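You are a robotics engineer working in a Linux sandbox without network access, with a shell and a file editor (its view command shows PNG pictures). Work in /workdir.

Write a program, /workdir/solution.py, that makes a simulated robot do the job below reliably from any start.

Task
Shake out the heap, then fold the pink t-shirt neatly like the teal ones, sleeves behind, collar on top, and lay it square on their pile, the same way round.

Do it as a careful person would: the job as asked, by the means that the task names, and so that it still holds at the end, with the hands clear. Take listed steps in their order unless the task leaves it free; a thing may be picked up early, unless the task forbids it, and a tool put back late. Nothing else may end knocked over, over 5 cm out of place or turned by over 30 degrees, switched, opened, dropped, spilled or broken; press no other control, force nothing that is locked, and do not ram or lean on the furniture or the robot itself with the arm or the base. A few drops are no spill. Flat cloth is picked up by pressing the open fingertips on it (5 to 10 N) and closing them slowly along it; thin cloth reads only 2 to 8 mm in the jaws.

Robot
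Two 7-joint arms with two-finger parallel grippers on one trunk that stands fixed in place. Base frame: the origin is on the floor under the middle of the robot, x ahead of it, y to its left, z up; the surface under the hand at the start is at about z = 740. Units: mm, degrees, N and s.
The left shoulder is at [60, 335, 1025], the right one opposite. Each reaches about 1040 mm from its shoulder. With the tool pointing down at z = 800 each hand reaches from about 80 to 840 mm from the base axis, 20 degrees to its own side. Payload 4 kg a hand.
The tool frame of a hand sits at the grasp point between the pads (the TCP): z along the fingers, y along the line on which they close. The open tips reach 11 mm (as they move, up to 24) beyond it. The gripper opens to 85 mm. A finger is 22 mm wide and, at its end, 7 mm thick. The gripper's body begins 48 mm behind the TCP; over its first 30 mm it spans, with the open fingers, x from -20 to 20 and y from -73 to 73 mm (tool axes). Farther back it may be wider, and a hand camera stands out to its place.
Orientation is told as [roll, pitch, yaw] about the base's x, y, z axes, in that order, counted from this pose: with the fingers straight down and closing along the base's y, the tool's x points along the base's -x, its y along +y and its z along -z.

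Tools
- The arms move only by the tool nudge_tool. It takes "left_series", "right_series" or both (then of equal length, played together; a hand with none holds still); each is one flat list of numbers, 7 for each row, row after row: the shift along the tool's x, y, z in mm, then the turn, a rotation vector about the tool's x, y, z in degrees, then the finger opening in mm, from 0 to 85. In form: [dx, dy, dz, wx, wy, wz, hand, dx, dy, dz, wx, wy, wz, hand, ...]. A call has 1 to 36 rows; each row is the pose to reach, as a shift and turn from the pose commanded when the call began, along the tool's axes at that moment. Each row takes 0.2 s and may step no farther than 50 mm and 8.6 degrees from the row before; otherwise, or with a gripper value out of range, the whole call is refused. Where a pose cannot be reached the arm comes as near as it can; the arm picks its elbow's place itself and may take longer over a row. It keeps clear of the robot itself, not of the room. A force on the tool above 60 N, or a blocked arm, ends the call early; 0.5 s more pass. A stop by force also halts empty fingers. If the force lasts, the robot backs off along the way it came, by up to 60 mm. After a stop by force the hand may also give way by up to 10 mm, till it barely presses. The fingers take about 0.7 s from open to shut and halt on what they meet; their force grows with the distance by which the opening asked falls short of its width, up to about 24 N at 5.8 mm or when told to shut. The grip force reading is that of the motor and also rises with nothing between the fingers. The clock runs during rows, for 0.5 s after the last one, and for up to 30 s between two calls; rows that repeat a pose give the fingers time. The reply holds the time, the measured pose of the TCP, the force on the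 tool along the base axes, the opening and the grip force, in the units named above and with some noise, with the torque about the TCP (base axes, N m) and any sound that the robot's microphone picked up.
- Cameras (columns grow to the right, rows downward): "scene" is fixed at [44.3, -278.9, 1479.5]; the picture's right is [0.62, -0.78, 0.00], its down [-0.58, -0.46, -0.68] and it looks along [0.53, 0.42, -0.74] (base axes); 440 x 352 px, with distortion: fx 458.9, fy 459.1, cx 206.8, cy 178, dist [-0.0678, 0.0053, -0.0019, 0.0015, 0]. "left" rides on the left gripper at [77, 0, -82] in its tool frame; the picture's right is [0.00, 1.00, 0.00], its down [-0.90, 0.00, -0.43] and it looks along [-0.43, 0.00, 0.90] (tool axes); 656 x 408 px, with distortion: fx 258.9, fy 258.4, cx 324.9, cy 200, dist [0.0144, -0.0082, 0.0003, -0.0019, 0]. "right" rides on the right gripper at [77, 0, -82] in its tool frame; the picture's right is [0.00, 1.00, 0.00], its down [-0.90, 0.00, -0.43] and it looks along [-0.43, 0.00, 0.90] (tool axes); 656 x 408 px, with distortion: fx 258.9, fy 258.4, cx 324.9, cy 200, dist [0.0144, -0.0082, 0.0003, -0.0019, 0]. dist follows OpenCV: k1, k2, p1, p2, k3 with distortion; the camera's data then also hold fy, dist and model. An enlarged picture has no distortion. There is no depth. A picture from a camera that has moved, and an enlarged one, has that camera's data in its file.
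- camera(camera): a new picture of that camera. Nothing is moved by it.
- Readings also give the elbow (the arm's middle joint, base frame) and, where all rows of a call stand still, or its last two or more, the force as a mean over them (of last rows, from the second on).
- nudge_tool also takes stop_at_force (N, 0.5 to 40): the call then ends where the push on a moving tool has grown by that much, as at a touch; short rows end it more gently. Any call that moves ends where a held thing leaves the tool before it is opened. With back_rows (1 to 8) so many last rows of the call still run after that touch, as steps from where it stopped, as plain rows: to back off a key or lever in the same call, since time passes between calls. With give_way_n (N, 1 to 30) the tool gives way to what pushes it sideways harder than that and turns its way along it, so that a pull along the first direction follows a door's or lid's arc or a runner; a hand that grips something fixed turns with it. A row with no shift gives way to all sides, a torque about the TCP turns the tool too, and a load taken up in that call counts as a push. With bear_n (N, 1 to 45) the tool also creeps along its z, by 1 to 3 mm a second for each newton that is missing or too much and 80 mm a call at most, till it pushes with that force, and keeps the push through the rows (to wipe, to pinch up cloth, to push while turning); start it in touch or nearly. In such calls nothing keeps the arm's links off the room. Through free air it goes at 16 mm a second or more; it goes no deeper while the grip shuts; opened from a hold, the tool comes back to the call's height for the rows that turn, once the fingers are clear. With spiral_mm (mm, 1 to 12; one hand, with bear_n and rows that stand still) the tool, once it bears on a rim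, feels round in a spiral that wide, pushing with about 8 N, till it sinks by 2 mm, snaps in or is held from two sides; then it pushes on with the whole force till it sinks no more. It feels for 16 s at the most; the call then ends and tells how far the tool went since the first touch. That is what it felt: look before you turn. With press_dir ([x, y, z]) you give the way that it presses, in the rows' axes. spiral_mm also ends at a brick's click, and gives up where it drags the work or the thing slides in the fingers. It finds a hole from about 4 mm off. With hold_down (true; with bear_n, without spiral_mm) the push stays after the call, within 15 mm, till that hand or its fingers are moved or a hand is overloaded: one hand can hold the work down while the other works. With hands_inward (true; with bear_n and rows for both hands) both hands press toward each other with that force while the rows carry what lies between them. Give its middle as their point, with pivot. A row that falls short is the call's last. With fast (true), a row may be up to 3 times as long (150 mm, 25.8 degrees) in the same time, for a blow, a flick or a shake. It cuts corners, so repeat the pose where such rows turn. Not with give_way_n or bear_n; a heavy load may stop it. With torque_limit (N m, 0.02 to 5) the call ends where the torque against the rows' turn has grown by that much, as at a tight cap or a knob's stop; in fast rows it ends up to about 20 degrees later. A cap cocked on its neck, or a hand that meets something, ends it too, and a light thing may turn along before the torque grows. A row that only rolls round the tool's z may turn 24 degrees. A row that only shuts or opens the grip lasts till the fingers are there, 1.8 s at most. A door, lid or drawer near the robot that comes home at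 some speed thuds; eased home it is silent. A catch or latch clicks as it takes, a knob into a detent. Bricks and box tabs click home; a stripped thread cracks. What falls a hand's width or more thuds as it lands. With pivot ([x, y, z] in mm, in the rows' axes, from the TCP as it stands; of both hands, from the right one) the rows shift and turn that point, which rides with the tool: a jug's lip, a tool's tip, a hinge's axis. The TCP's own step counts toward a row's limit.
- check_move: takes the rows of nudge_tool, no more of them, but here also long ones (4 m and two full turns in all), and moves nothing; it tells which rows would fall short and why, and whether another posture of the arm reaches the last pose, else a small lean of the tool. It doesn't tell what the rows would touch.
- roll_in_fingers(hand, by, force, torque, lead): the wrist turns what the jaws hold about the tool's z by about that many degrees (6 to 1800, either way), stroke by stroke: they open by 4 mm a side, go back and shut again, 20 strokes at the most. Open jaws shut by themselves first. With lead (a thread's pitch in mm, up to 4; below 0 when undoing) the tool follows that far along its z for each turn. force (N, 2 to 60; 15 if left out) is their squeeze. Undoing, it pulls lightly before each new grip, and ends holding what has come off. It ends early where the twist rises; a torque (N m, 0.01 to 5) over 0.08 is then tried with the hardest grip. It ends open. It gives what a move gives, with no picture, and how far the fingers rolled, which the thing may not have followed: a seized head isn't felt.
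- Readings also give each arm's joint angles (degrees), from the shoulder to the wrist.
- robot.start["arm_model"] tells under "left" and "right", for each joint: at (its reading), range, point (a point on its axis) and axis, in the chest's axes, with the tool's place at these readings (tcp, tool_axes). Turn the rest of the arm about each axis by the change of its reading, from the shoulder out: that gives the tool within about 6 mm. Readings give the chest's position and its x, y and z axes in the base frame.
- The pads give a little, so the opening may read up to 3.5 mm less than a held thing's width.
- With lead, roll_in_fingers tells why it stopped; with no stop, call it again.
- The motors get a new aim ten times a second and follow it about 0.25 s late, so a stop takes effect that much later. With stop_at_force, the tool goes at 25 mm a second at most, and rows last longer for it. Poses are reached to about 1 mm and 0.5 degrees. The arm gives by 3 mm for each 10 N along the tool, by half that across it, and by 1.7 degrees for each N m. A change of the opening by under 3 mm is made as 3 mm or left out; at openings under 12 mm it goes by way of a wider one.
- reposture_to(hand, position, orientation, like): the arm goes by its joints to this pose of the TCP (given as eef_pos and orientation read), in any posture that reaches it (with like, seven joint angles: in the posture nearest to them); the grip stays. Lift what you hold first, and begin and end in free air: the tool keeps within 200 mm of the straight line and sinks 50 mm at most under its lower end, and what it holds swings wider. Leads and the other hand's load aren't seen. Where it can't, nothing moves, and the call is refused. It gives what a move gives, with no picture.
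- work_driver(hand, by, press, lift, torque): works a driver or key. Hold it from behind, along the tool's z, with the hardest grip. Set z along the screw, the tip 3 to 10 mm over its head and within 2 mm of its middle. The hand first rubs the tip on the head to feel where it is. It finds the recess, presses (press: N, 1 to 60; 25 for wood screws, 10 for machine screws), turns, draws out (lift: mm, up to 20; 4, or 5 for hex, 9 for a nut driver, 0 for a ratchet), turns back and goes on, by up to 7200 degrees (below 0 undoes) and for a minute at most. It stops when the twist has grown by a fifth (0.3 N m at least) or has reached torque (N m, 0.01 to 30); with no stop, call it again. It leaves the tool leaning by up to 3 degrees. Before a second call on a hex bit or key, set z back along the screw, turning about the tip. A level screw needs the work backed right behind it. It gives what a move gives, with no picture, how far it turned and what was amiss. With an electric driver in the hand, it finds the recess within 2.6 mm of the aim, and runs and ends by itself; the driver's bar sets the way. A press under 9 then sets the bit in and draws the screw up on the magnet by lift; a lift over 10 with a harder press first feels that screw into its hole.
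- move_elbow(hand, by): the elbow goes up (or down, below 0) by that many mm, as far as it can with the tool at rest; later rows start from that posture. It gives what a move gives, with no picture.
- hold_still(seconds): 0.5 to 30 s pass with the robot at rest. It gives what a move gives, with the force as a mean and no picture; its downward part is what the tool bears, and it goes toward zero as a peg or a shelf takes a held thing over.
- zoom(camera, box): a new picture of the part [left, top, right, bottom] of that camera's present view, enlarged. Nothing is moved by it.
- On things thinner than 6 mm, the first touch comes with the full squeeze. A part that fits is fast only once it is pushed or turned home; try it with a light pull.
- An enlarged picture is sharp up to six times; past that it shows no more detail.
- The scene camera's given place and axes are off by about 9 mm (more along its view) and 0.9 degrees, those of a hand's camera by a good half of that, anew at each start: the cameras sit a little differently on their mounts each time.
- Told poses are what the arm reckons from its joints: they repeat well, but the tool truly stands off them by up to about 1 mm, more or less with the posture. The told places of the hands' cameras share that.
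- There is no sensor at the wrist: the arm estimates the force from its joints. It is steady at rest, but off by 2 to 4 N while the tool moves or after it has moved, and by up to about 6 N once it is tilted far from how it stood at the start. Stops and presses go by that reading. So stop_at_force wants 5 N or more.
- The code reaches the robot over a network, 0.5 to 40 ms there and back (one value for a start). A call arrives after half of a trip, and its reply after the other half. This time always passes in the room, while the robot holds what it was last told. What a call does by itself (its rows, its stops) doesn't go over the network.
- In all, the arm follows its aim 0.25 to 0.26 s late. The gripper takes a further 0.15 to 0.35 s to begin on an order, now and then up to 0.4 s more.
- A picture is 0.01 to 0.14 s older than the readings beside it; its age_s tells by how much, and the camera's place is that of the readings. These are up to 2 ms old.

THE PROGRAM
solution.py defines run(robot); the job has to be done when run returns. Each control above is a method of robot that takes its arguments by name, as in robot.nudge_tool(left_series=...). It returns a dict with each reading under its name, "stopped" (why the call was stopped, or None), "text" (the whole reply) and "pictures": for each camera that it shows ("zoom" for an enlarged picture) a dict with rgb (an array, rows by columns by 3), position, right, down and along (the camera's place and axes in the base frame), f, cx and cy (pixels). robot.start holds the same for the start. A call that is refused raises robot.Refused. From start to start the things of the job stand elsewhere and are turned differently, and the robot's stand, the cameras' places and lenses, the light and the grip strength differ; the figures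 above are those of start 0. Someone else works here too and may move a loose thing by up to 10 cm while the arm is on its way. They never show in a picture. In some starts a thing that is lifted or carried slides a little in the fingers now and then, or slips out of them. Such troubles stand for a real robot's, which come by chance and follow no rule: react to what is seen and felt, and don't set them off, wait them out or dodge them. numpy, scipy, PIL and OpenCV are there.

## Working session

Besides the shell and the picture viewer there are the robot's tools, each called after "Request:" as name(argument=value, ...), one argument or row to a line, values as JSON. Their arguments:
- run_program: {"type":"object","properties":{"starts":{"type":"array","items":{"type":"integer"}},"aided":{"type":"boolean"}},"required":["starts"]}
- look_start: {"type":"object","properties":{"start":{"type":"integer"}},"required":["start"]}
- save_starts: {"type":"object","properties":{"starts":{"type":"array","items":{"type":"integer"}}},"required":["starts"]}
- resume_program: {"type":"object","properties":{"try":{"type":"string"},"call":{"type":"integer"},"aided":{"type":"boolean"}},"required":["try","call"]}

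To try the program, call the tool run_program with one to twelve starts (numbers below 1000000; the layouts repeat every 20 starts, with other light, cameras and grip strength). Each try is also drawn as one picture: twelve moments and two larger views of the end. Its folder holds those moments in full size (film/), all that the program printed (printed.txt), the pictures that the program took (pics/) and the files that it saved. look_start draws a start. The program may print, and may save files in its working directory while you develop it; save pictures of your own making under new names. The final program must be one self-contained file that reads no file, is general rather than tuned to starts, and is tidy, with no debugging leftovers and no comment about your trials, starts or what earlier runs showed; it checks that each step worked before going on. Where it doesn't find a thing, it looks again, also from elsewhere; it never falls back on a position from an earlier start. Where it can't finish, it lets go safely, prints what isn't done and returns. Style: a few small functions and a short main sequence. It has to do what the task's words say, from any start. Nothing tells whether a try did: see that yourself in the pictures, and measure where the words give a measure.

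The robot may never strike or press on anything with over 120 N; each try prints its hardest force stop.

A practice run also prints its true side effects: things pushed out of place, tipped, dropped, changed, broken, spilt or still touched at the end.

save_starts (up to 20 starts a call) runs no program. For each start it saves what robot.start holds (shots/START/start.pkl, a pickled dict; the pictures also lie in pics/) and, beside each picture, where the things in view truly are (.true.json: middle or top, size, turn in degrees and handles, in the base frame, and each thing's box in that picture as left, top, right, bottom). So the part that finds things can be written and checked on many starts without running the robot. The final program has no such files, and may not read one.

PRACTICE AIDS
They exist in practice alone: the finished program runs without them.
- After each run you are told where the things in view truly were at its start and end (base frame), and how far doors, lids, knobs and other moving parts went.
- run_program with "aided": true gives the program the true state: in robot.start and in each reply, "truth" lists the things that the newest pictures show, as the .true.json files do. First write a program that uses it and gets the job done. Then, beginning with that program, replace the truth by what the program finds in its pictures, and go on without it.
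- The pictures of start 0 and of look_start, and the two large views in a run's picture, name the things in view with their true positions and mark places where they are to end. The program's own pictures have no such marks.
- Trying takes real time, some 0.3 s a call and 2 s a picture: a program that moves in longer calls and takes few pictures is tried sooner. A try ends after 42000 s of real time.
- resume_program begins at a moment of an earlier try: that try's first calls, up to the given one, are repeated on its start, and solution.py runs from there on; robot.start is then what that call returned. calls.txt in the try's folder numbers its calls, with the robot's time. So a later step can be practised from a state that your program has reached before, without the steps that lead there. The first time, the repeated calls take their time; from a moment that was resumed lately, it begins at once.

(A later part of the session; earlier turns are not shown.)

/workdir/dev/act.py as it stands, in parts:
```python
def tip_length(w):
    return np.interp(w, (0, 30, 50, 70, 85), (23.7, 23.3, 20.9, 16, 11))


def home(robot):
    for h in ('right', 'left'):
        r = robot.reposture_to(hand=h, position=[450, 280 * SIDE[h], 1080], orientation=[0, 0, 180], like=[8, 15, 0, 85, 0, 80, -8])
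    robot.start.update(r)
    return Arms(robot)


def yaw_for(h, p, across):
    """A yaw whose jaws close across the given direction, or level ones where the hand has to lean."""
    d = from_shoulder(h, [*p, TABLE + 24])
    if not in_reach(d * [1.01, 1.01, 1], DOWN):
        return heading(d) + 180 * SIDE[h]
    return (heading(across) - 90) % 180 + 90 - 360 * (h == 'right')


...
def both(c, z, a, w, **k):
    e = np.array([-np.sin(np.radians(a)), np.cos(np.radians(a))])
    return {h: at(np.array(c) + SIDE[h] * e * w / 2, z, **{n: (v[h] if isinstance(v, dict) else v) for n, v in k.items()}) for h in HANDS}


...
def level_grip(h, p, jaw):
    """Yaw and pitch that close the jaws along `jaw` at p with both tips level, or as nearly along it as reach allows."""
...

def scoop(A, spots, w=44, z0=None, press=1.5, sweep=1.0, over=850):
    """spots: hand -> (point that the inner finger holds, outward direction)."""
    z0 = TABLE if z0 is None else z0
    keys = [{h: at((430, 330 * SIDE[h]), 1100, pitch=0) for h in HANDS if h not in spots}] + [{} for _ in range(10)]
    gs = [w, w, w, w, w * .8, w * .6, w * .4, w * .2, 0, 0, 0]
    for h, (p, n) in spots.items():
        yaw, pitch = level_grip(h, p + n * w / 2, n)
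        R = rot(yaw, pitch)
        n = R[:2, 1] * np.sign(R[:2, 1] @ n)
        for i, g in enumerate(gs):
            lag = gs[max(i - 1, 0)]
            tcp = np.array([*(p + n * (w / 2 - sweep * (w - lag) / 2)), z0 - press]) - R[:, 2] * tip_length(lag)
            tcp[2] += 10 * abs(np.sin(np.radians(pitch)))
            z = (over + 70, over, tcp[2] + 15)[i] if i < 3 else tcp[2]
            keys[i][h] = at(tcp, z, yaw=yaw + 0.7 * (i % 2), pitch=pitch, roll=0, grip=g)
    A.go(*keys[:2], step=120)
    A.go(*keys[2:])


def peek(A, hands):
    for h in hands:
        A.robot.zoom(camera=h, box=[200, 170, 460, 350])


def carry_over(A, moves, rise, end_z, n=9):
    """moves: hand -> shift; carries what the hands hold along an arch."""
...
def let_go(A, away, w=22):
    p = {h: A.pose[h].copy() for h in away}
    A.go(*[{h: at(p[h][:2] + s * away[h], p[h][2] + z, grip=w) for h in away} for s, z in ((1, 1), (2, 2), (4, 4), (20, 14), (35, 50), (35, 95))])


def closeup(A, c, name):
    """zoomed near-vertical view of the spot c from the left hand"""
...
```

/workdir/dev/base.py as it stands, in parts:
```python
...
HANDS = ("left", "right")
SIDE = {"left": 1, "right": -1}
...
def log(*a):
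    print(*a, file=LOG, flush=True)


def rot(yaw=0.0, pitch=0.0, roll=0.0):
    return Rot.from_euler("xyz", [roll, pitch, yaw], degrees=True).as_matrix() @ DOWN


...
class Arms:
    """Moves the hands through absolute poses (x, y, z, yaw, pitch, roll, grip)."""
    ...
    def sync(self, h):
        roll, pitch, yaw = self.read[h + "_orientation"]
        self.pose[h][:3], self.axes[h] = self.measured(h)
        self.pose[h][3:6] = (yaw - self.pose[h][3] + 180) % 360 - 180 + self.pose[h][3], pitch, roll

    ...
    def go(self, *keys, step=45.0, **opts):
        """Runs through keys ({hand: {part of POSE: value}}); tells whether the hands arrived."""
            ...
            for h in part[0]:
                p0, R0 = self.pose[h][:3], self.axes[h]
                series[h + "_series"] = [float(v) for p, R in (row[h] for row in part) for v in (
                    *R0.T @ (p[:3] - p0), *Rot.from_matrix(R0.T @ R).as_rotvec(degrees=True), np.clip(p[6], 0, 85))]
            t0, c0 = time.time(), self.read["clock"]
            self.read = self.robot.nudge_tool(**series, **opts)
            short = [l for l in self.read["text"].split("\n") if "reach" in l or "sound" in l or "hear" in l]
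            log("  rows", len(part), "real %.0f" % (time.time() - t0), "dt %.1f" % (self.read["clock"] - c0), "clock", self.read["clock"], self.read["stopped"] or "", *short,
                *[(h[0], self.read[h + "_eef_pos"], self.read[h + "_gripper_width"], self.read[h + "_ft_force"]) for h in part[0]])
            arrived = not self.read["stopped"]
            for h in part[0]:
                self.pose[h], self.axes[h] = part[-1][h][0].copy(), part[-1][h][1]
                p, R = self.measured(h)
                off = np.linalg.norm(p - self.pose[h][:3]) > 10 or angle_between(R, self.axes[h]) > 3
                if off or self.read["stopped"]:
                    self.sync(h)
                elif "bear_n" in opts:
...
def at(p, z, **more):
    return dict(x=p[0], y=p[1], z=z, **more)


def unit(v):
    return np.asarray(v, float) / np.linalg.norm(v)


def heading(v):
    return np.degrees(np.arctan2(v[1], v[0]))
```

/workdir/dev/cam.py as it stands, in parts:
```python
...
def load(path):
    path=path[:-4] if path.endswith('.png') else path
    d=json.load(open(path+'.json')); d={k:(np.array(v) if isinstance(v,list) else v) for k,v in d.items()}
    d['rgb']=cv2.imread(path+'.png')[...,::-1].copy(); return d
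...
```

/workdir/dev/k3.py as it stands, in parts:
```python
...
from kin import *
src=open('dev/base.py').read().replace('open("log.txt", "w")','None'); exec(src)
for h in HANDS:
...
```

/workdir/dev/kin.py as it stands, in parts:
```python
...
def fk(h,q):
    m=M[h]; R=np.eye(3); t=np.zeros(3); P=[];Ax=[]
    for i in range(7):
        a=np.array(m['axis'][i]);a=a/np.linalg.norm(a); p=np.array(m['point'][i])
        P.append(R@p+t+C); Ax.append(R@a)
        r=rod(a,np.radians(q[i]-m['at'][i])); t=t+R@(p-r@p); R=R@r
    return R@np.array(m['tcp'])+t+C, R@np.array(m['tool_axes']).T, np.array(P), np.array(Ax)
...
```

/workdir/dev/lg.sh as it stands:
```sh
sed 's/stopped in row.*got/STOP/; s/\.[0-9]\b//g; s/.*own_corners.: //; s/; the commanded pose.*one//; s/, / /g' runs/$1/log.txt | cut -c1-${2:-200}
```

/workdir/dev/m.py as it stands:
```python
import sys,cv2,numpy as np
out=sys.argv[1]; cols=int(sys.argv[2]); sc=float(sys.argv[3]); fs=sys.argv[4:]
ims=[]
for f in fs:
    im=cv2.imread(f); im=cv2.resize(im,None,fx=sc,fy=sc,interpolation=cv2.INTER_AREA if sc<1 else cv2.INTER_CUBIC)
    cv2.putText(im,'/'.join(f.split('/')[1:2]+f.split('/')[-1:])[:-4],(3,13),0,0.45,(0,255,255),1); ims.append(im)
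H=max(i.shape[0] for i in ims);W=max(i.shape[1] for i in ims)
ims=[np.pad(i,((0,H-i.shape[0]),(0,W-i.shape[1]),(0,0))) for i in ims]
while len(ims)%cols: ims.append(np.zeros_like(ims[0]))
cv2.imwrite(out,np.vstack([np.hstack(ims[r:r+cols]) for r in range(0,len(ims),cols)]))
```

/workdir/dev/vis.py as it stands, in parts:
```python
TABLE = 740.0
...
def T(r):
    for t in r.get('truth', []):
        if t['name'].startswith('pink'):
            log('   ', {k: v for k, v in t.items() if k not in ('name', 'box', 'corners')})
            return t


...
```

View /workdir/view/a.png

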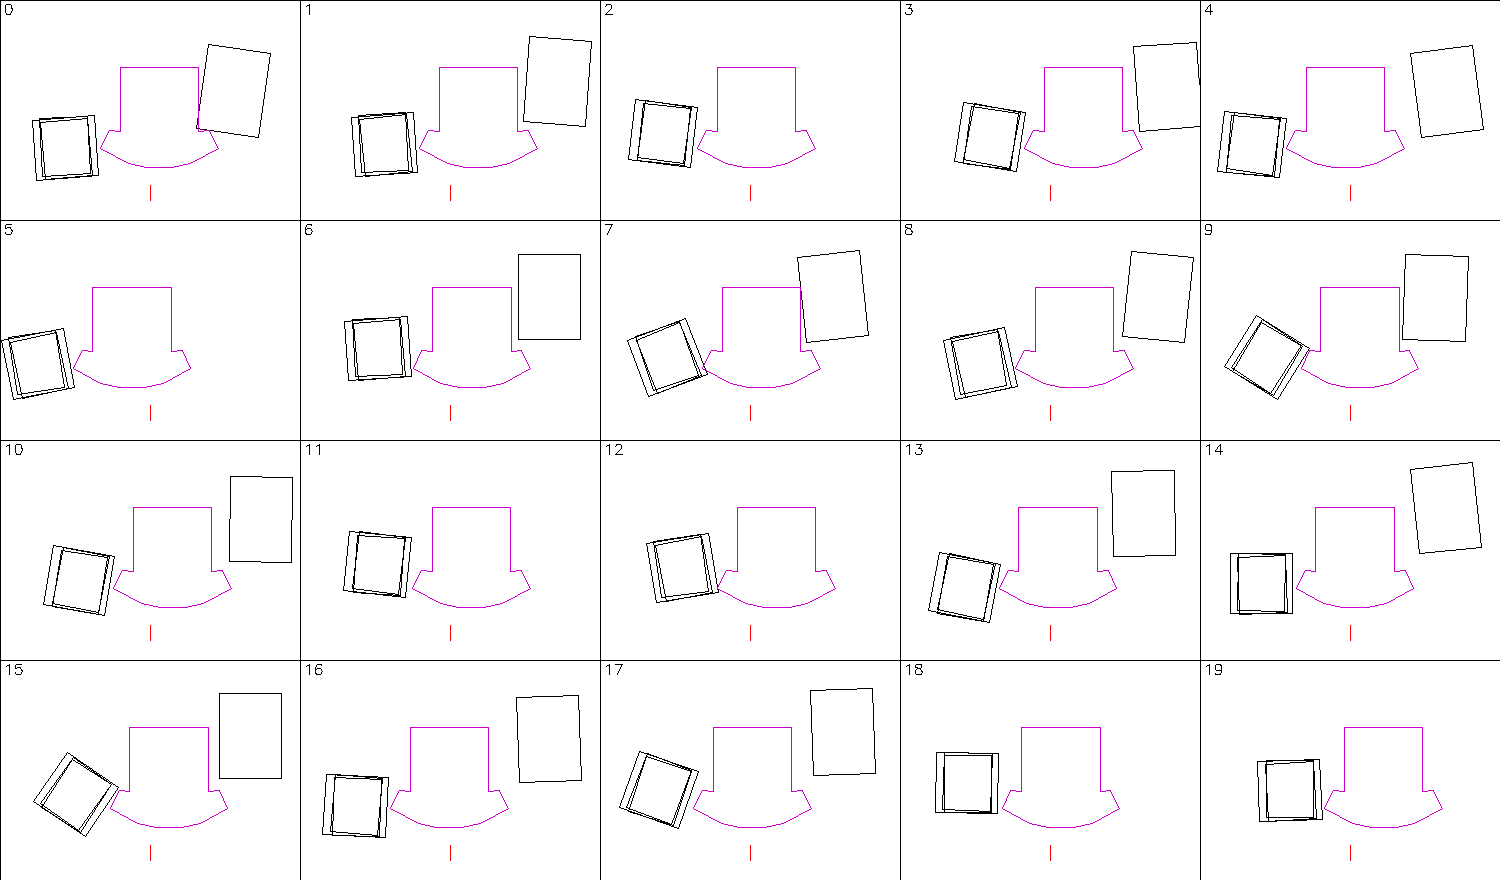

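```bash
cd /workdir; python3 - <<'E'
import re
s=open('dev/base.py').read()
s=s.replace('''self.read[h + "_ft_force"]) for h in part[0]])''','''self.read[h + "_ft_force"], [round(a) for a in self.read[h + "_joint angles"]]) for h in part[0]])''')
open('dev/base.py','w').write(s)
s=open('dev/act.py').read()
i=s.index('def scoop');j=s.index('def peek')
s=s[:i]+'''def scoop(A, spots, w=44, thick=0.0, press=1.5, over=850, z0=None):
    """spots: hand -> (point that the inner finger holds, outward direction[, (yaw, pitch)])."""
    z0 = TABLE if z0 is None else z0
    keys = [{h: at((430, 330 * SIDE[h]), 1100, pitch=0) for h in HANDS if h not in spots}] + [{} for _ in range(10)]
    gs = [w, w, w, w, w * .8, w * .6, w * .4, w * .2, 0, 0, 0]
    for h, (p, n, *given) in spots.items():
        yaw, pitch = given[0] if given else level_grip(h, p + n * w / 2, n)
        s = np.sign(rot(yaw)[:2, 1] @ n)
        roll = -s * np.degrees(np.arcsin(thick / w))
        R = rot(yaw, pitch, roll)
        for i, g in enumerate(gs):
            lag = gs[max(i - 1, 0)]
            inner, outer = (R @ [0, k * s * lag / 2, tip_length(lag)] for k in (-1, 1))
            z = z0 - press - outer[2] + 10 * abs(np.sin(np.radians(pitch))) + 0.6 * thick * (1 - lag / w) ** 2
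            keys[i][h] = at(p - inner[:2], (over + 70, over, z + 15)[i] if i < 3 else z, yaw=yaw + 0.7 * (i % 2), pitch=pitch, roll=roll, grip=g)
    A.go(*keys[:2], step=120)
    A.go(*keys[2:])


def withdraw(A):
    for h in sorted(HANDS, key=lambda h: A.pose[h][0]):
        A.go({h: at((A.pose[h][0], 200 * SIDE[h] + (A.pose['left'][1] + A.pose['right'][1]) / 2), 960)}, step=120)


'''+s[j:]
open('dev/act.py','w').write(s)
E
cat > dev/t1.py <<'E'

def pile(A):
    A.go({'right': at((430, -330), 1100, pitch=0, yaw=-180), 'left': at((380, 330), 1130, yaw=180, pitch=15, roll=0, grip=85)}, step=120)
    r = A.robot.camera(camera='left'); T(r)
    return max((t for t in r['truth'] if 'teal' in t['name']), key=lambda t: t['centre'][2])


def run(robot):
    A = Arms(robot)
    withdraw(A)
    t = closeup(A, (500, -30), 'c1')
    o = np.array([703., -27]); n = unit(o - t['neck'][:2]); e = np.array([-n[1], n[0]])
    out = e
    sl = o - 325 * n + out * (180 - 28); hem = o - 18 * n + out * (157 - 24)
    scoop(A, {'left': (sl, out), 'right': (hem, out)})
    carry_over(A, {g: -2 * ((p - o) @ out - 88) * out for g, p in (('left', sl), ('right', hem))}, 0.7, 16)
    let_go(A, {g: -out for g in HANDS})
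    withdraw(A)
    t = closeup(A, (500, -30), 'c2')
    a = heading(n)
    scoop(A, {h: (o - 30 * n + SIDE[h] * 66 * e, n, (a + 90 * SIDE[h], 30)) for h in HANDS}, w=48, thick=4)
    peek(A, HANDS)
    L = (o - t['neck'][:2]) @ n
    carry_over(A, {h: -n * (L - 10 - 60) for h in HANDS}, 0.75, 22, n=12)
    robot.camera(camera='scene')
    let_go(A, {g: -n for g in HANDS})
    t = closeup(A, (450, -30), 'c3')
    P = pile(A)
    log(P)
    c = np.array(t['neck'][:2]) - 15 * n
    scoop(A, {h: (c + 52 * n + SIDE[h] * 66 * e, -n, (a + 90 * SIDE[h], 35)) for h in HANDS}, w=62, thick=9)
    peek(A, HANDS)
    f = P['yaw'] + 90; d = np.array([np.cos(np.radians(f)), np.sin(np.radians(f))])
    end = np.array(P['centre'][:2]) + d * (110 - 52)
    now = (A.pose['left'][:2] + A.pose['right'][:2]) / 2; W = np.linalg.norm(A.pose['left'][:2] - A.pose['right'][:2])
    A.go(both(now + 50 * n, 860, a, W), both(now + 130 * n, 960, a, W), both(now + 150 * n, 1020, a, W))
    robot.camera(camera='scene'); peek(A, HANDS)
    yaw = {h: f + 90 * SIDE[h] for h in HANDS}
    A.go(both(end - 190 * d, 1020, f, W, yaw=yaw, roll=0))
    robot.camera(camera='scene')
    A.go(both(end - 170 * d, 985, f, W), both(end - 70 * d, 925, f, W), both(end - 25 * d, 865, f, W), both(end, 830, f, W))
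    robot.camera(camera='scene'); peek(A, HANDS)
    let_go(A, {g: d for g in HANDS}, w=35)
    withdraw(A)
    closeup(A, P['centre'][:2], 'c4')
    robot.camera(camera='scene')
E
cat > dev/mk.sh <<'E'
cd /workdir; cat dev/base.py dev/vis.py dev/act.py dev/t1.py > solution.py; python3 -m py_compile solution.py
E
sh dev/mk.sh
```

```text
(no output)
```

Request:
resume_program(
  try="009_start4",
  call=76,
  aided=true,
)

```text
start 4: the program ran to its end; ended at 172 s after 47 calls; force stops 0; side effects: none; picture: runs/010_start4/film.png
truly, at the start (base frame, mm): pink t-shirt middle [430.0, -37.0, 768.0], its own corners (two of the hem, then the upper outer ends) [[365.0, -27.0, 742.0], [405.0, -110.0, 742.0], [438.0, -133.0, 741.0], [375.0, 39.0, 741.0]], the middle of its top edge [531.0, -45.0, 742.0], 20% lying open; washing tub middle [634.0, -388.0, 780.0], turned -172.0 degrees; folded teal t-shirt middle [416.0, 388.0, 779.0], turned -95.0 degrees; folded teal t-shirt middle [425.0, 386.0, 758.0], turned -98.0 degrees; ironing pad middle [421.0, 392.0, 744.0], turned -96.0 degrees
truly, at the end (base frame, mm): pink t-shirt middle [402.0, -11.0, 751.0], its own corners (two of the hem, then the upper outer ends) [[380.0, 88.0, 754.0], [296.0, -90.0, 757.0], [365.0, -21.0, 759.0], [376.0, 106.0, 742.0]], the middle of its top edge [300.0, -40.0, 743.0], 37% lying open; folded teal t-shirt middle [416.0, 388.0, 779.0], turned -95.0 degrees; folded teal t-shirt middle [425.0, 386.0, 758.0], turned -98.0 degrees; washing tub middle [634.0, -388.0, 780.0], turned -172.0 degrees; ironing pad middle [421.0, 392.0, 744.0], turned -96.0 degrees
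```

```bash
cd /workdir; python3 dev/m.py view/a.png 3 0.9 runs/010_start4/c[1-3].png; sh dev/lg.sh 010_start4 260
```

```text
  rows 3 real 2 dt 1 clock 110  ('r' [370 -212 960] 0 [1 -1 2] [65 12 53 115 -11 59 -4])
  rows 2 real 2 dt 1 clock 112  ('l' [668 74 959] 0 [0 -3 2] [10 40 -35 82 57 50 -70])
  rows 3 real 2 dt 1 clock 114  ('l' [391 -28 1129] 85 [1 -2 0] [26 20 -49 77 36 83 -75]) ('r' [429 -328 1100] 0 [1 -1 1] [49 11 60 90 -9 85 11])
[[705 129 742] [691 -45 749] [362 -20 763] [374 106 741]] 'lies_open': 0 'neck': [297 -37 743]}
  rows 6 real 2 dt 2 clock 116  ('l' [375 140 849] 44 [1 -1 0] [1 32 -42 116 31 44 -64]) ('r' [676 130 856] 44 [2 -0 5] [55 67 48 41 -34 64 -26])
  rows 10 real 18 dt 1 clock 118  left hand out of reach approached as far as the arm can: row 7 (row 7: the arm would meet the other arm; short by 4 mm and 0 degrees) ('l' [377 129 767] 7 [1 -1 15] [9 41 -33 120 44 31 -76]) ('r' [674 117 768] 7 [2 0 6] [56 71
  NOT ARRIVED
  rows 9 real 17 dt 1 clock 119  left hand out of reach approached as far as the arm can: row 1 (row 1: the arm would meet the other arm; short by 16 mm and 0 degrees) ('l' [376 128 767] 3 [1 -1 14] [9 41 -33 119 44 31 -76]) ('r' [673 112 776] 2 [2 -1 1] [56 7
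  NOT ARRIVED
  rows 6 real 31 dt 2 clock 121  left hand out of reach approached as far as the arm can: row 5 (row 5: the arm would meet the other arm; short by 33 mm and 0 degrees) ('l' [375 109 781] 22 [3 -1 0] [10 41 -35 117 41 35 -75]) ('r' [674 77 824] 21 [0 -0 2] [55 
  NOT ARRIVED
  rows 3 real 12 dt 1 clock 123  ('l' [373 291 960] 22 [-0 -2 1] [-43 15 -60 115 15 58 -26])
  rows 2 real 2 dt 1 clock 124  ('r' [674 -13 960] 21 [1 -0 1] [52 49 48 62 -32 62 -9])
  rows 4 real 3 dt 2 clock 127  ('l' [391 -31 1130] 85 [-0 -4 0] [23 23 -56 77 40 85 -78]) ('r' [429 -329 1101] 21 [2 -1 0] [48 10 58 89 -9 86 11])
[[705 136 742] [693 -41 749] [363 -19 763] [374 102 742]] 'lies_open': 0 'neck': [298 -37 742]}
  rows 6 real 3 dt 3 clock 130  ('l' [697 48 853] 48 [1 -2 -0] [-7 86 -100 45 69 84 50]) ('r' [702 -102 855] 48 [0 -1 2] [5 63 -3 44 -29 77 94])
  rows 10 real 27 dt 2 clock 133  ('l' [674 51 767] 4 [1 -2 -1] [-11 93 -96 56 71 76 48]) ('r' [676 -105 768] 4 [2 -1 2] [4 66 -5 55 -29 65 100])
  rows 12 real 66 dt 3 clock 137  ('l' [339 41 788] 4 [0 -3 -0] [-22 85 -90 128 91 57 -17]) ('r' [341 -113 790] 4 [1 -0 1] [-5 39 -22 130 -55 21 134])
  rows 6 real 22 dt 1 clock 138  ('l' [303 40 883] 22 [1 -2 -3] [-22 74 -103 129 76 60 -22]) ('r' [306 -114 885] 22 [0 -2 0] [-2 19 -17 132 -45 36 116])
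  rows 5 real 6 dt 2 clock 141  ('l' [340 -32 1130] 85 [0 -3 1] [21 23 -68 80 44 89 -87]) ('r' [430 -330 1102] 22 [1 -1 2] [8 8 15 88 -7 85 7])
[[380 88 754] [296 -90 757] [365 -21 759] [376 106 742]] 'lies_open': 0.37 'neck': [300 -40 743]}
  rows 4 real 2 dt 2 clock 144  ('l' [379 329 1130] 85 [0 -2 0] [-19 -10 -14 102 -4 73 5]) ('r' [430 -329 1101] 22 [1 -1 2] [8 8 15 88 -7 85 7])
[[380 88 754] [296 -90 757] [365 -21 759] [376 106 742]] 'lies_open': 0.37 'neck': [300 -40 743]}
{'name': 'folded teal t-shirt' 'centre': [416 388 779] 'size': [189 229 21] 'yaw': -95 'tilt': 0 'foot_top_z': [769 790]}
  rows 6 real 7 dt 8 clock 152  right hand out of reach approached as far as the arm can: row 6 (row 6: joint 4 at its end (1 is at the shoulder); short by 23 mm and 0 degrees) ('l' [304 31 849] 62 [1 -2 -0] [33 24 0 145 -126 28 176]) ('r' [306 -112 874] 62 [0
  NOT ARRIVED
  rows 11 real 2 dt 1 clock 153  left hand out of reach approached as far as the arm can: row 1 (row 1: joint 4 7 at its end (1 is at the shoulder); short by 25 mm and 0 degrees) right hand out of reach approached as far as the arm can: row 1 (row 1: joint 4 a
  NOT ARRIVED
  rows 7 real 4 dt 3 clock 156  ('l' [454 35 1020] 0 [0 -2 -3] [30 13 13 108 -46 47 96]) ('r' [458 -109 1019] 0 [0 -3 0] [-14 15 -26 107 -35 51 100])
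  rows 11 real 5 dt 3 clock 160  ('l' [291 471 1019] 0 [0 -2 -2] [-23 20 39 102 -24 96 164]) ('r' [278 327 1021] 0 [0 -1 0] [60 33 -13 76 -5 38 20])
  rows 7 real 3 dt 2 clock 163  ('l' [480 455 830] 0 [0 -3 -1] [-18 50 29 89 -45 81 160]) ('r' [466 311 830] 0 [0 -0 0] [40 58 -22 68 -5 28 42])
  rows 6 real 2 dt 2 clock 165  ('l' [515 450 922] 34 [1 -1 -1] [-16 45 31 78 -43 93 149]) ('r' [502 308 925] 34 [0 -2 1] [39 54 -19 56 -8 43 42])
  rows 2 real 1 dt 1 clock 167  ('r' [502 180 959] 34 [1 -3 0] [24 41 -26 77 -11 39 52])
  rows 1 real 1 dt 1 clock 168  ('l' [516 514 958] 34 [3 -2 -1] [-23 47 32 66 -42 103 148])
  rows 5 real 3 dt 3 clock 172  ('l' [306 388 1129] 85 [0 -3 1] [-23 -24 1 113 -9 71 25]) ('r' [428 -330 1099] 34 [0 -1 1] [10 7 12 89 -2 84 2])
[[380 88 754] [296 -90 757] [365 -21 759] [376 106 742]] 'lies_open': 0.37 'neck': [300 -40 743]}
```

View /workdir/view/a.png

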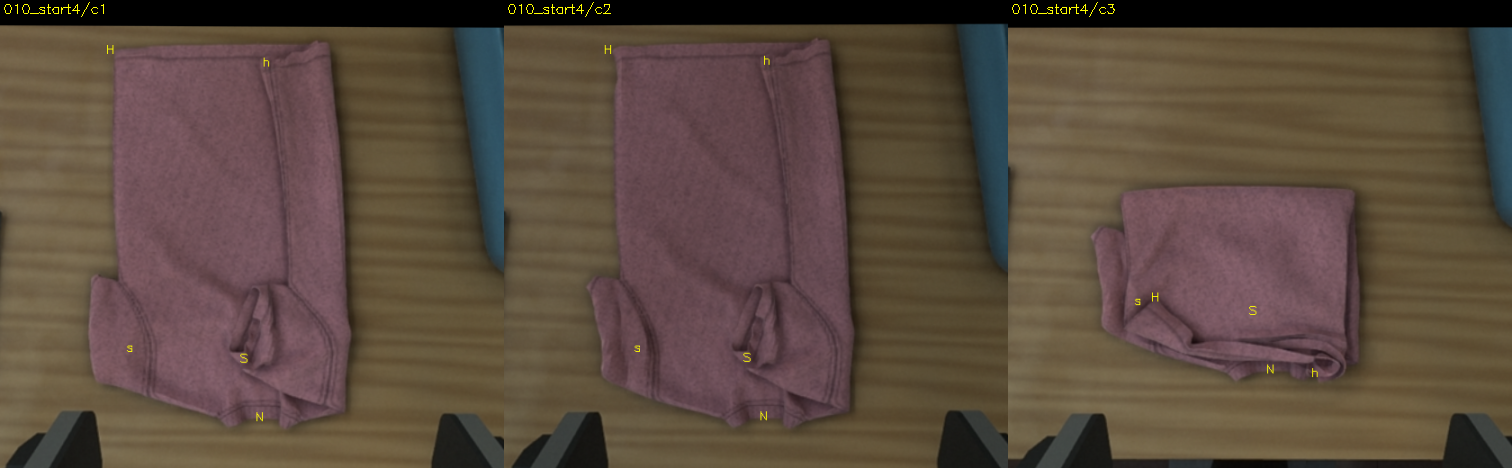

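```bash
cd /workdir; cat dev/kin.py; grep -n "other arm" runs/010_start4/log.txt | cut -c1-420; python3 - <<'E'
import pickle
s=pickle.load(open('shots/4/start.pkl','rb'))
print(s.keys()); 
for j in s['arm_model']['left']['joints'] if 'joints' in s['arm_model']['left'] else [s['arm_model']['left']]: print(j)
E
```

```text
import pickle, numpy as np
from scipy.spatial.transform import Rotation as Rot
DOWN = np.diag([-1.0, 1.0, -1.0])
def rot(yaw=0.0, pitch=0.0, roll=0.0):
    return Rot.from_euler("xyz", [roll, pitch, yaw], degrees=True).as_matrix() @ DOWN
S=pickle.load(open('/workdir/shots/0/start.pkl','rb'))
M=S['arm_model']; C=np.array([0,0,1024.8])
def rod(a,t):
    K=np.array([[0,-a[2],a[1]],[a[2],0,-a[0]],[-a[1],a[0],0]]); return np.eye(3)+np.sin(t)*K+(1-np.cos(t))*K@K
def fk(h,q):
    m=M[h]; R=np.eye(3); t=np.zeros(3); P=[];Ax=[]
    for i in range(7):
        a=np.array(m['axis'][i]);a=a/np.linalg.norm(a); p=np.array(m['point'][i])
        P.append(R@p+t+C); Ax.append(R@a)
        r=rod(a,np.radians(q[i]-m['at'][i])); t=t+R@(p-r@p); R=R@r
    return R@np.array(m['tcp'])+t+C, R@np.array(m['tool_axes']).T, np.array(P), np.array(Ax)
def ik(h,q,p,R,it=40):
    q=np.array(q,float); lo,hi=np.array(M[h]['range']).T
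    for k in range(it):
        pp,RR,P,Ax=fk(h,q)
        e=np.r_[(p-pp)/300,Rot.from_matrix(R@RR.T).as_rotvec()]
        if np.abs(e).max()<1e-3 and k>2: break
        J=np.r_[np.cross(Ax,pp-P).T/300,Ax.T]
        w=np.ones(7)
        for _ in range(2):
            Jw=J*w; pin=Jw.T@np.linalg.inv(Jw@Jw.T+1e-3*np.eye(6))
            m=np.minimum(q-lo,hi-q); g=np.where(m<20,np.sign((lo+hi)/2-q)*(20-m)/20*0.03,0)
            dq=w*(pin@e+(np.eye(7)-pin@Jw)@g)
            w=np.where((q+np.degrees(dq)>hi)|(q+np.degrees(dq)<lo),0.01,w)
        dq*=min(1,0.2/np.abs(dq).max()); q=np.clip(q+np.degrees(dq),lo,hi)
    pp,RR,P,Ax=fk(h,q)
    return q,np.linalg.norm(p-pp),np.degrees(Rot.from_matrix(R@RR.T).magnitude())
def follow(h,keys,q=None,verbose=True):
    q=M[h]['at'] if q is None else q; p0,R0=fk(h,q)[:2]
    for p,R in keys:
        p=np.array(p,float); rv=Rot.from_matrix(R@R0.T).as_rotvec(); n=int(max(1,np.linalg.norm(p-p0)/40,np.degrees(np.linalg.norm(rv))/8))+1
        worst=(0,0)
        for i in range(1,n+1):
            q,ep,er=ik(h,q,p0+(p-p0)*i/n,Rot.from_rotvec(rv*i/n).as_matrix()@R0); worst=(max(worst[0],ep),max(worst[1],er))
        if verbose: print(h,p,'q',np.round(q).astype(int),'err %.0f %.0f'%(ep,er),'worst %.0f %.0f'%worst,'elbow',np.round(fk(h,q)[2][3]))
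        p0,R0=p,R
    return q,ep,er
if __name__=='__main__':
    for pitch in (0,-30,-60,-90):
        print('pitch',pitch)
        for z in (750,900,1100,1200,1300,1400,1500):
            row=''
            for y in (300,100,0,-150):
                for x in range(250,1001,75):
                    q,ep,er=follow('left',[([500,200,1000],rot(0,pitch)),([x,y,z],rot(0,pitch))],verbose=False)
                    row+='#' if ep<3 and er<1.5 else '.'
                row+='  '
            print(z,row)
6:  rows 10 real 18 dt 1.9 clock 118.2  left hand out of reach, approached as far as the arm can: row 7 (row 7: the arm would meet the other arm; short by 4.0 mm and 0.0 degrees) ('l', [377.3, 129.9, 767.6], 7.6, [1.0, -1.0, 15.5], [9, 41, -33, 120, 44, 31, -76]) ('r', [674.5, 117.4, 768.4], 7.6, [2.0, 0.7, 6.7], [56, 71, 44, 48, -36, 54, -24])
8:  rows 9 real 17 dt 1.2 clock 119.4  left hand out of reach, approached as far as the arm can: row 1 (row 1: the arm would meet the other arm; short by 16.0 mm and 0.0 degrees) ('l', [376.9, 128.8, 767.7], 3.6, [1.7, -1.7, 14.8], [9, 41, -33, 119, 44, 31, -76]) ('r', [673.5, 112.7, 776.0], 2.4, [2.2, -1.3, 1.0], [56, 70, 44, 50, -35, 54, -23])
10:  rows 6 real 31 dt 2.3 clock 121.7  left hand out of reach, approached as far as the arm can: row 5 (row 5: the arm would meet the other arm; short by 33.0 mm and 0.0 degrees) ('l', [375.0, 109.7, 781.7], 22.4, [3.4, -1.3, 0.7], [10, 41, -35, 117, 41, 35, -75]) ('r', [674.2, 77.1, 824.9], 21.6, [0.2, -0.9, 2.6], [55, 64, 46, 56, -35, 54, -18])
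dict_keys(['stopped', 'text', 'clock', 'left_eef_pos', 'left_orientation', 'left_ft_force', 'left_ft_torque', 'left_gripper_width', 'left_finger_force', 'left_joint angles', 'left_elbow', 'right_eef_pos', 'right_orientation', 'right_ft_force', 'right_ft_torque', 'right_gripper_width', 'right_finger_force', 'right_joint angles', 'right_elbow', 'chest position', 'chest axes', 'pictures', 'arm_model'])
{'at': [0.03, 15.03, -31.71, 82.66, 7.87, 84.52, 148.29], 'range': [[-175.0, 175.0], [-126.0, 126.0], [-175.0, 175.0], [2.0, 145.0], [-175.0, 175.0], [-117.0, 117.0], [-175.0, 175.0]], 'point': [[60.0, 330.0, -128.4], [60.0, 335.4, 0.0], [114.6, 341.7, 203.2], [165.9, 336.3, 407.2], [339.3, 222.1, 388.2], [429.0, 166.7, 378.1], [428.9, 166.5, 210.6]], 'axis': [[0.0, 0.0, -1.0], [0.0006, 1.0, 0.0], [0.2593, -0.0001, 0.9658], [0.5081, 0.8504, -0.1363], [0.8477, -0.5218, -0.0955], [0.5242, 0.8516, 0.0], [0.0, 0.0, -1.0]], 'slides': [False, False, False, False, False, False, False], 'tcp': [428.9, 166.5, 68.6], 'tool_axes': [[-1.0, -0.0016, 0.0], [-0.0016, 1.0, 0.0], [0.0, 0.0, -1.0]]}
```

```bash
cd /workdir; ls runs/010_start4/film; python3 dev/m.py view/a.png 4 0.8 runs/010_start4/film/0[0-7]*.png
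```

```text
00_82s.png
01_88s.png
02_100s.png
03_107s.png
04_114s.png
05_131s.png
06_137s.png
07_157s.png
08_160s.png
09_163s.png
10_172s.png
11_172s.png
```

View /workdir/view/a.png

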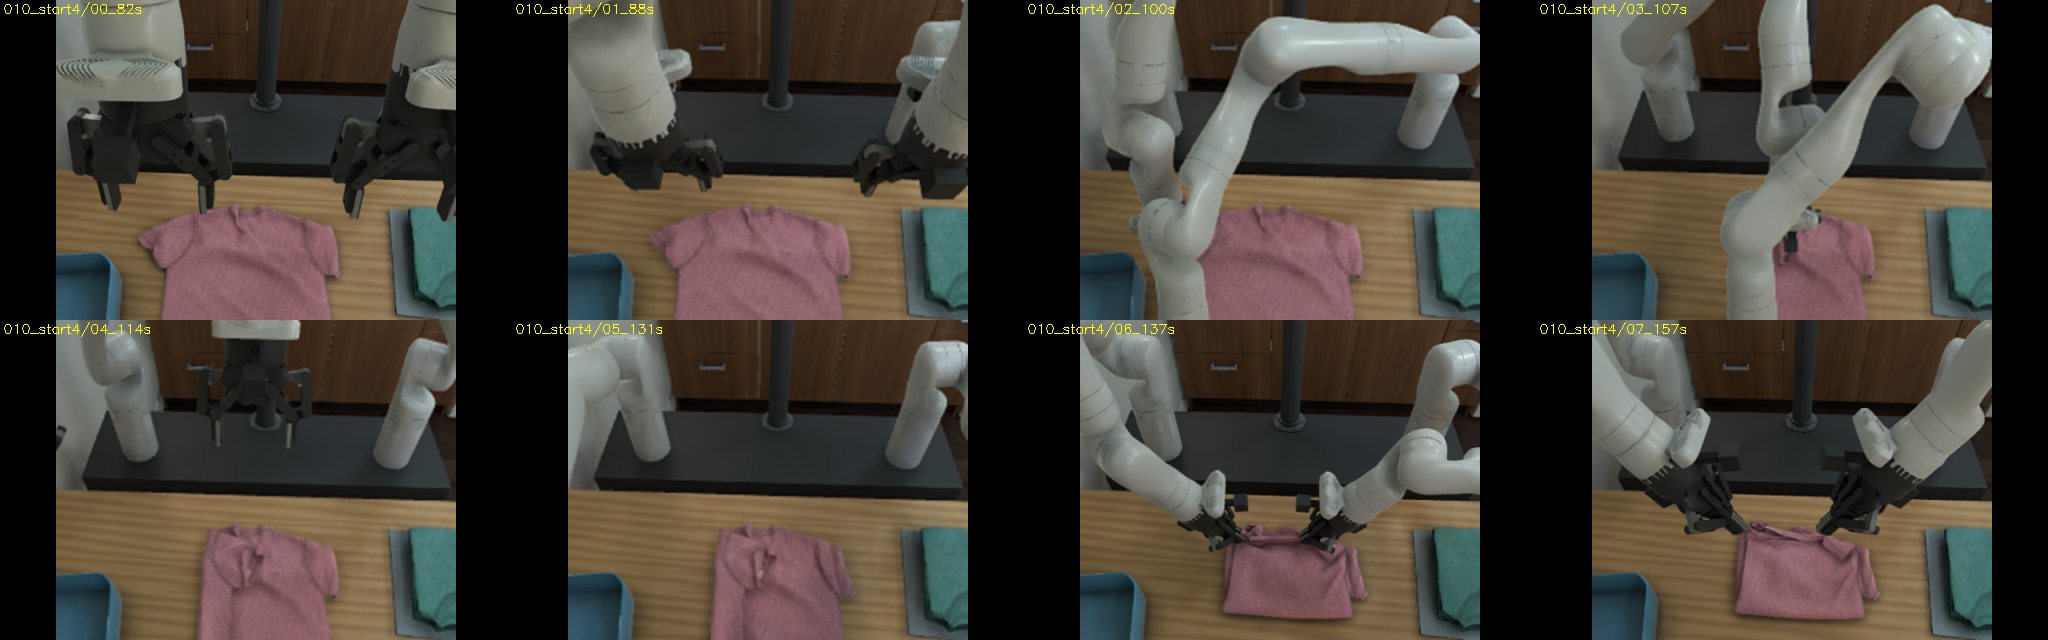

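```bash
cd /workdir; cat > /tmp/d.py <<'E'
import sys; sys.path.insert(0,'/workdir/dev')
from kin import *
def pts(h,q):
    p,R,P,A=fk(h,q); return [P[1],P[3],P[5],p]
def sd(a,b,c,d):
    t=np.linspace(0,1,41)[:,None]; X=a+t*(b-a);Y=c+t*(d-c); return np.linalg.norm(X[:,None]-Y[None],axis=2).min()
for l,r in (([9,41,-33,120,44,31,-76],[56,71,44,48,-36,54,-24]),([10,41,-35,117,41,35,-75],[55,64,46,56,-35,54,-18]),([1,32,-42,116,31,44,-64],[55,67,48,41,-34,64,-26])):
    L,R=pts('left',l),pts('right',r); print(np.round(L),np.round(R))
    print(np.round([[sd(L[i],L[i+1],R[j],R[j+1]) for j in range(3)] for i in range(3)]))
E
python3 /tmp/d.py
```

```text
[[  61.  335. 1025.]
 [ 331.  294. 1345.]
 [ 373.  131. 1078.]
 [ 375.  130.  769.]] [[  64. -333. 1025.]
 [ 289.   -3. 1158.]
 [ 562.  120. 1063.]
 [ 669.  132.  773.]]
[[324. 319. 401.]
 [177.  95. 191.]
 [177.  95. 190.]]
[[  61.  335. 1025.]
 [ 330.  289. 1345.]
 [ 377.  112. 1089.]
 [ 376.  113.  779.]] [[  64. -333. 1025.]
 [ 284.  -23. 1205.]
 [ 571.   68. 1115.]
 [ 683.   69.  827.]]
[[329. 324. 399.]
 [198. 125. 201.]
 [201. 125. 201.]]
[[  60.  335. 1025.]
 [ 279.  333. 1384.]
 [ 377.  138. 1158.]
 [ 376.  140.  849.]] [[  64. -333. 1025.]
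 [ 289.  -16. 1185.]
 [ 569.  124. 1146.]
 [ 683.  128.  859.]]
[[367. 361. 426.]
 [179.  98. 192.]
 [179.  98. 192.]]
```

```bash
cd /workdir; ls runs/010_start4/pics | grep png | tr '\n' ' '; ls runs/009_start4/pics | grep zoom | grep png| tr '\n' ' '
```

```text
101_left.png 102_zoom.png 111_left.png 112_zoom.png 116_zoom.png 117_zoom.png 119_scene.png 122_left.png 123_zoom.png 125_left.png 129_zoom.png 130_zoom.png 132_scene.png 133_zoom.png 134_zoom.png 136_scene.png 138_scene.png 139_zoom.png 140_zoom.png 146_left.png 147_zoom.png 148_scene.png 062_zoom.png 082_zoom.png 089_zoom.png 090_zoom.png 097_zoom.png 101_zoom.png 102_zoom.png 108_zoom.png 
```

```bash
cd /workdir; python3 dev/m.py view/a.png 3 0.8 runs/009_start4/pics/089_zoom.png runs/009_start4/pics/090_zoom.png runs/010_start4/pics/11[67]_zoom.png runs/010_start4/pics/119_scene.png runs/010_start4/pics/123_zoom.png
```

```text
(no output)
```

View /workdir/view/a.png

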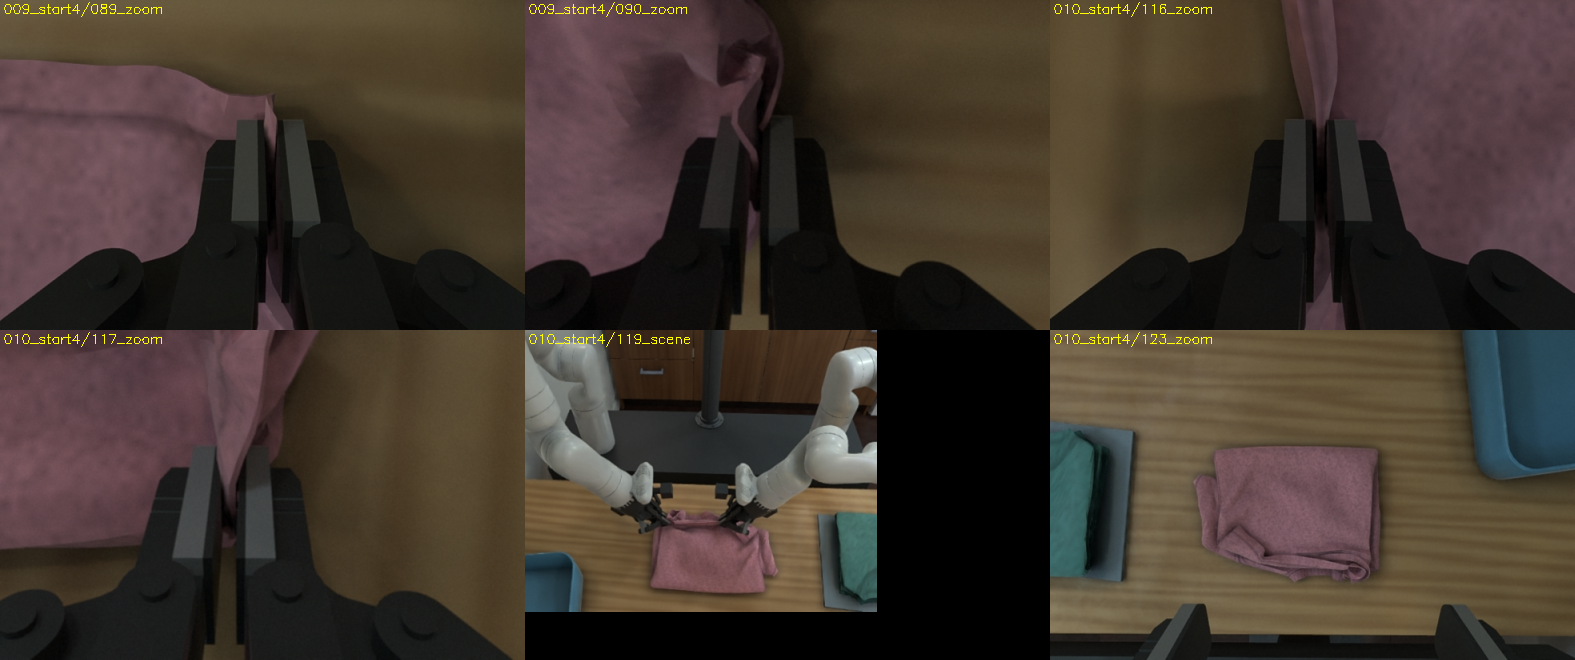

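```bash
cd /workdir; sed -n 76,84p runs/010_start4/calls.txt; python3 - <<'E'
s=open('dev/act.py').read()
i=s.index('def home');j=s.index('def yaw_for')
s=s[:i]+'''def home(A):
    for h in sorted(HANDS, key=lambda h: A.pose[h][0]):
        A.read = A.robot.reposture_to(hand=h, position=[450, 280 * SIDE[h], 1060], orientation=[0, 0, 180], like=[0, 15, -20, 85, 5, 82, -20])
        A.pose[h][3] = 180 * SIDE[h]
        A.sync(h)
        log('  home', h, A.read['clock'], A.read['stopped'], [round(a) for a in A.read[h + '_joint angles']])


'''+s[j:]
s+='''

def scene(A, box=(110, 130, 330, 330)):
    A.robot.zoom(camera='scene', box=list(box))
'''
open('dev/act.py','w').write(s)
E
cat > dev/t1.py <<'E'

def pile(A):
    A.go({'right': at((430, -330), 1100, pitch=0, yaw=-180), 'left': at((380, 330), 1130, yaw=180, pitch=15, roll=0, grip=85)}, step=120)
    r = A.robot.camera(camera='left'); T(r)
    return max((t for t in r['truth'] if 'teal' in t['name']), key=lambda t: t['centre'][2])


def run(robot):
    A = Arms(robot)
    t = closeup(A, (500, -30), 'c1')
    home(A)
    o = np.array([703., -27]); n = unit(o - t['neck'][:2]); e = np.array([-n[1], n[0]])
    out = e
    sl = o - 325 * n + out * (180 - 28); hem = o - 18 * n + out * (157 - 24)
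    scoop(A, {'left': (sl, out), 'right': (hem, out)})
    carry_over(A, {g: -2 * ((p - o) @ out - 88) * out for g, p in (('left', sl), ('right', hem))}, 0.7, 16)
    let_go(A, {g: -out for g in HANDS})
    withdraw(A)
    t = closeup(A, (500, -30), 'c2')
    home(A)
    a = heading(n); N = np.array(t['neck'][:2]); L = (o - N) @ n
    c = o - L * n
    scoop(A, {h: (c + 32 * n + SIDE[h] * 74 * e, -n, (a + 90 * SIDE[h], 24)) for h in HANDS}, w=50, thick=4)
    peek(A, HANDS)
    carry_over(A, {h: n * (L + 33 - 64) for h in HANDS}, 0.85, 14, n=12)
    peek(A, HANDS)
    let_go(A, {g: n for g in HANDS})
    t = closeup(A, (560, -30), 'c3')
    P = pile(A)
    home(A)
    c = c + n * 215
    scoop(A, {h: (c + 38 * n + SIDE[h] * 68 * e, -n, (a + 90 * SIDE[h], 35)) for h in HANDS}, w=58, thick=8)
    peek(A, HANDS)
    f = P['yaw'] + 90; d = np.array([np.cos(np.radians(f)), np.sin(np.radians(f))])
    edge = np.array(P['centre'][:2]) - d * 114.5
    now = (A.pose['left'][:2] + A.pose['right'][:2]) / 2; W = np.linalg.norm(A.pose['left'][:2] - A.pose['right'][:2])
    A.go(both(now + 30 * n, 860, a, W), both(now + 100 * n, 940, a, W), both(now + 150 * n, 980, a, W))
    scene(A); peek(A, HANDS)
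    yaw = {h: f + 90 * SIDE[h] for h in HANDS}
    A.go(both(edge + 270 * d, 975, f, W, yaw=yaw, roll=0))
    robot.camera(camera='scene')
    A.go(*[both(edge + u * d, z + 25, f, W) for u, z in ((250, 945), (150, 930), (85, 885), (50, 830), (38, 805))])
    peek(A, HANDS)
    let_go(A, {g: -d for g in HANDS}, w=35)
    withdraw(A)
    closeup(A, P['centre'][:2], 'c4')
    robot.camera(camera='scene')
E
sh dev/mk.sh
```

```text
76 108.9 s nudge_tool
77 110.8 s nudge_tool
78 112.2 s nudge_tool
79 114.1 s nudge_tool
80 114.1 s camera
81 114.1 s zoom
82 116.3 s nudge_tool
83 118.2 s nudge_tool
84 119.4 s nudge_tool
```

Request:
resume_program(
  try="010_start4",
  call=78,
  aided=true,
)

```text
start 4: the program ran to its end; ended at 187 s after 51 calls; force stops 0; side effects: none; picture: runs/011_start4/film.png
truly, at the start (base frame, mm): pink t-shirt middle [430.0, -37.0, 768.0], its own corners (two of the hem, then the upper outer ends) [[365.0, -27.0, 742.0], [405.0, -110.0, 742.0], [438.0, -133.0, 741.0], [375.0, 39.0, 741.0]], the middle of its top edge [531.0, -45.0, 742.0], 20% lying open; washing tub middle [634.0, -388.0, 780.0], turned -172.0 degrees; folded teal t-shirt middle [416.0, 388.0, 779.0], turned -95.0 degrees; folded teal t-shirt middle [425.0, 386.0, 758.0], turned -98.0 degrees; ironing pad middle [421.0, 392.0, 744.0], turned -96.0 degrees
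truly, at the end (base frame, mm): pink t-shirt middle [628.0, -29.0, 755.0], its own corners (two of the hem, then the upper outer ends) [[706.0, -3.0, 748.0], [688.0, -44.0, 749.0], [678.0, -7.0, 765.0], [660.0, 51.0, 756.0]], the middle of its top edge [722.0, -25.0, 750.0], 26% lying open; folded teal t-shirt middle [416.0, 388.0, 779.0], turned -95.0 degrees; folded teal t-shirt middle [425.0, 386.0, 758.0], turned -98.0 degrees; washing tub middle [634.0, -388.0, 780.0], turned -172.0 degrees; ironing pad middle [421.0, 392.0, 744.0], turned -96.0 degrees
```

```bash
cd /workdir; python3 dev/m.py view/a.png 2 1.0 runs/011_start4/c[2-3].png; sh dev/lg.sh 011_start4 230 | sed -n '3,28p'
```

```text
  home left 117 None [-9 13 -20 90 5 78 -12]
  home right 122 None [-7 13 -18 90 4 78 -12]
  rows 6 real 3 dt 2 clock 125  ('l' [373 138 850] 44 [1 -1 1] [14 27 -23 117 16 39 -49]) ('r' [674 127 851] 44 [2 -0 0] [38 64 -12 41 26 62 -50])
  rows 10 real 29 dt 2 clock 127  ('l' [375 117 767] 3 [1 0 11] [23 38 -15 119 21 26 -56]) ('r' [674 106 768] 3 [1 -0 4] [37 66 -9 50 27 50 -53])
  rows 9 real 42 dt 3 clock 130  ('l' [377 -10 779] 3 [0 -2 3] [36 43 -17 101 18 39 -65]) ('r' [676 15 781] 3 [1 -1 0] [29 58 -10 67 30 41 -52])
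  rows 6 real 23 dt 2 clock 133  ('l' [378 -46 873] 22 [-0 -2 0] [37 37 -20 91 14 55 -63]) ('r' [676 -19 876] 21 [1 -2 0] [25 49 -13 68 27 49 -46])
  rows 2 real 1 dt 1 clock 134  ('l' [377 167 960] 22 [1 -3 0] [10 13 -21 109 5 58 -34])
  rows 2 real 1 dt 1 clock 136  ('r' [676 -126 961] 21 [0 -2 0] [12 38 -18 73 24 53 -34])
  rows 3 real 2 dt 2 clock 138  ('l' [390 -29 1130] 85 [2 -2 0] [39 16 -28 78 28 79 -69]) ('r' [429 -330 1099] 21 [1 -1 0] [-18 9 -21 88 3 84 -3])
[[711 1 753] [694 -41 749] [363 -19 759] [375 1 752]] 'lies_open': 0 'neck': [298 -37 742]}
  home left 142 None [-8 13 -19 90 4 78 -12]
  home right 143 None [-8 13 -20 90 5 78 -12]
  rows 5 real 3 dt 3 clock 146  ('l' [300 44 851] 50 [-1 -2 0] [7 25 -38 136 6 4 42]) ('r' [305 -118 850] 49 [2 -1 -0] [-16 26 -47 140 -13 8 79])
  rows 10 real 23 dt 2 clock 149  ('l' [324 47 768] 3 [0 -3 -0] [16 40 -24 136 10 -11 45]) ('r' [329 -119 769] 4 [-1 -3 9] [-8 43 -35 140 -7 -10 80])
  rows 12 real 41 dt 2 clock 152  ('l' [699 55 782] 3 [1 -3 1] [-2 66 -39 61 18 48 64]) ('r' [705 -110 783] 4 [0 -1 2] [-4 64 -28 62 2 50 82])
  rows 6 real 23 dt 2 clock 154  ('l' [733 56 875] 22 [0 -2 -0] [1 64 -40 46 16 64 66]) ('r' [739 -110 875] 22 [1 -2 -0] [-1 62 -27 45 2 67 79])
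  rows 4 real 3 dt 3 clock 158  ('l' [449 -29 1130] 85 [0 -2 0] [90 26 62 73 -11 75 -33]) ('r' [429 -330 1100] 22 [1 -0 2] [4 8 1 88 4 84 -4])
[[706 -3 748] [688 -44 749] [678 -7 765] [660 51 756]] 'lies_open': 0.26 'neck': [722 -25 750]}
  rows 4 real 2 dt 2 clock 161  ('l' [379 330 1130] 85 [1 -3 0] [89 -30 51 103 32 85 -40]) ('r' [429 -330 1099] 22 [0 -0 1] [4 8 1 88 4 84 -4])
[[706 -3 748] [688 -44 749] [678 -7 765] [660 51 756]] 'lies_open': 0.26 'neck': [722 -25 750]}
  home left 166 None [-8 13 -19 90 4 78 -12]
  home right 167 None [-8 13 -20 90 4 78 -12]
  rows 6 real 2 dt 2 clock 169 stopped in row 6 (right hand): the arm was blocked ('l' [513 59 928] 58 [2 -1 -1] [-23 40 -60 106 24 28 39]) ('r' [519 -121 928] 58 [2 -4 -1] [-34 44 -67 106 27 34 45])
  NOT ARRIVED
  rows 12 real 2 dt 1 clock 171 stopped in row 4 (right hand): the arm was blocked ('l' [515 50 851] 58 [1 -1 -3] [-18 49 -53 109 29 17 41]) ('r' [518 -110 853] 58 [0 -3 0] [-29 50 -57 110 27 22 54])
  NOT ARRIVED
```

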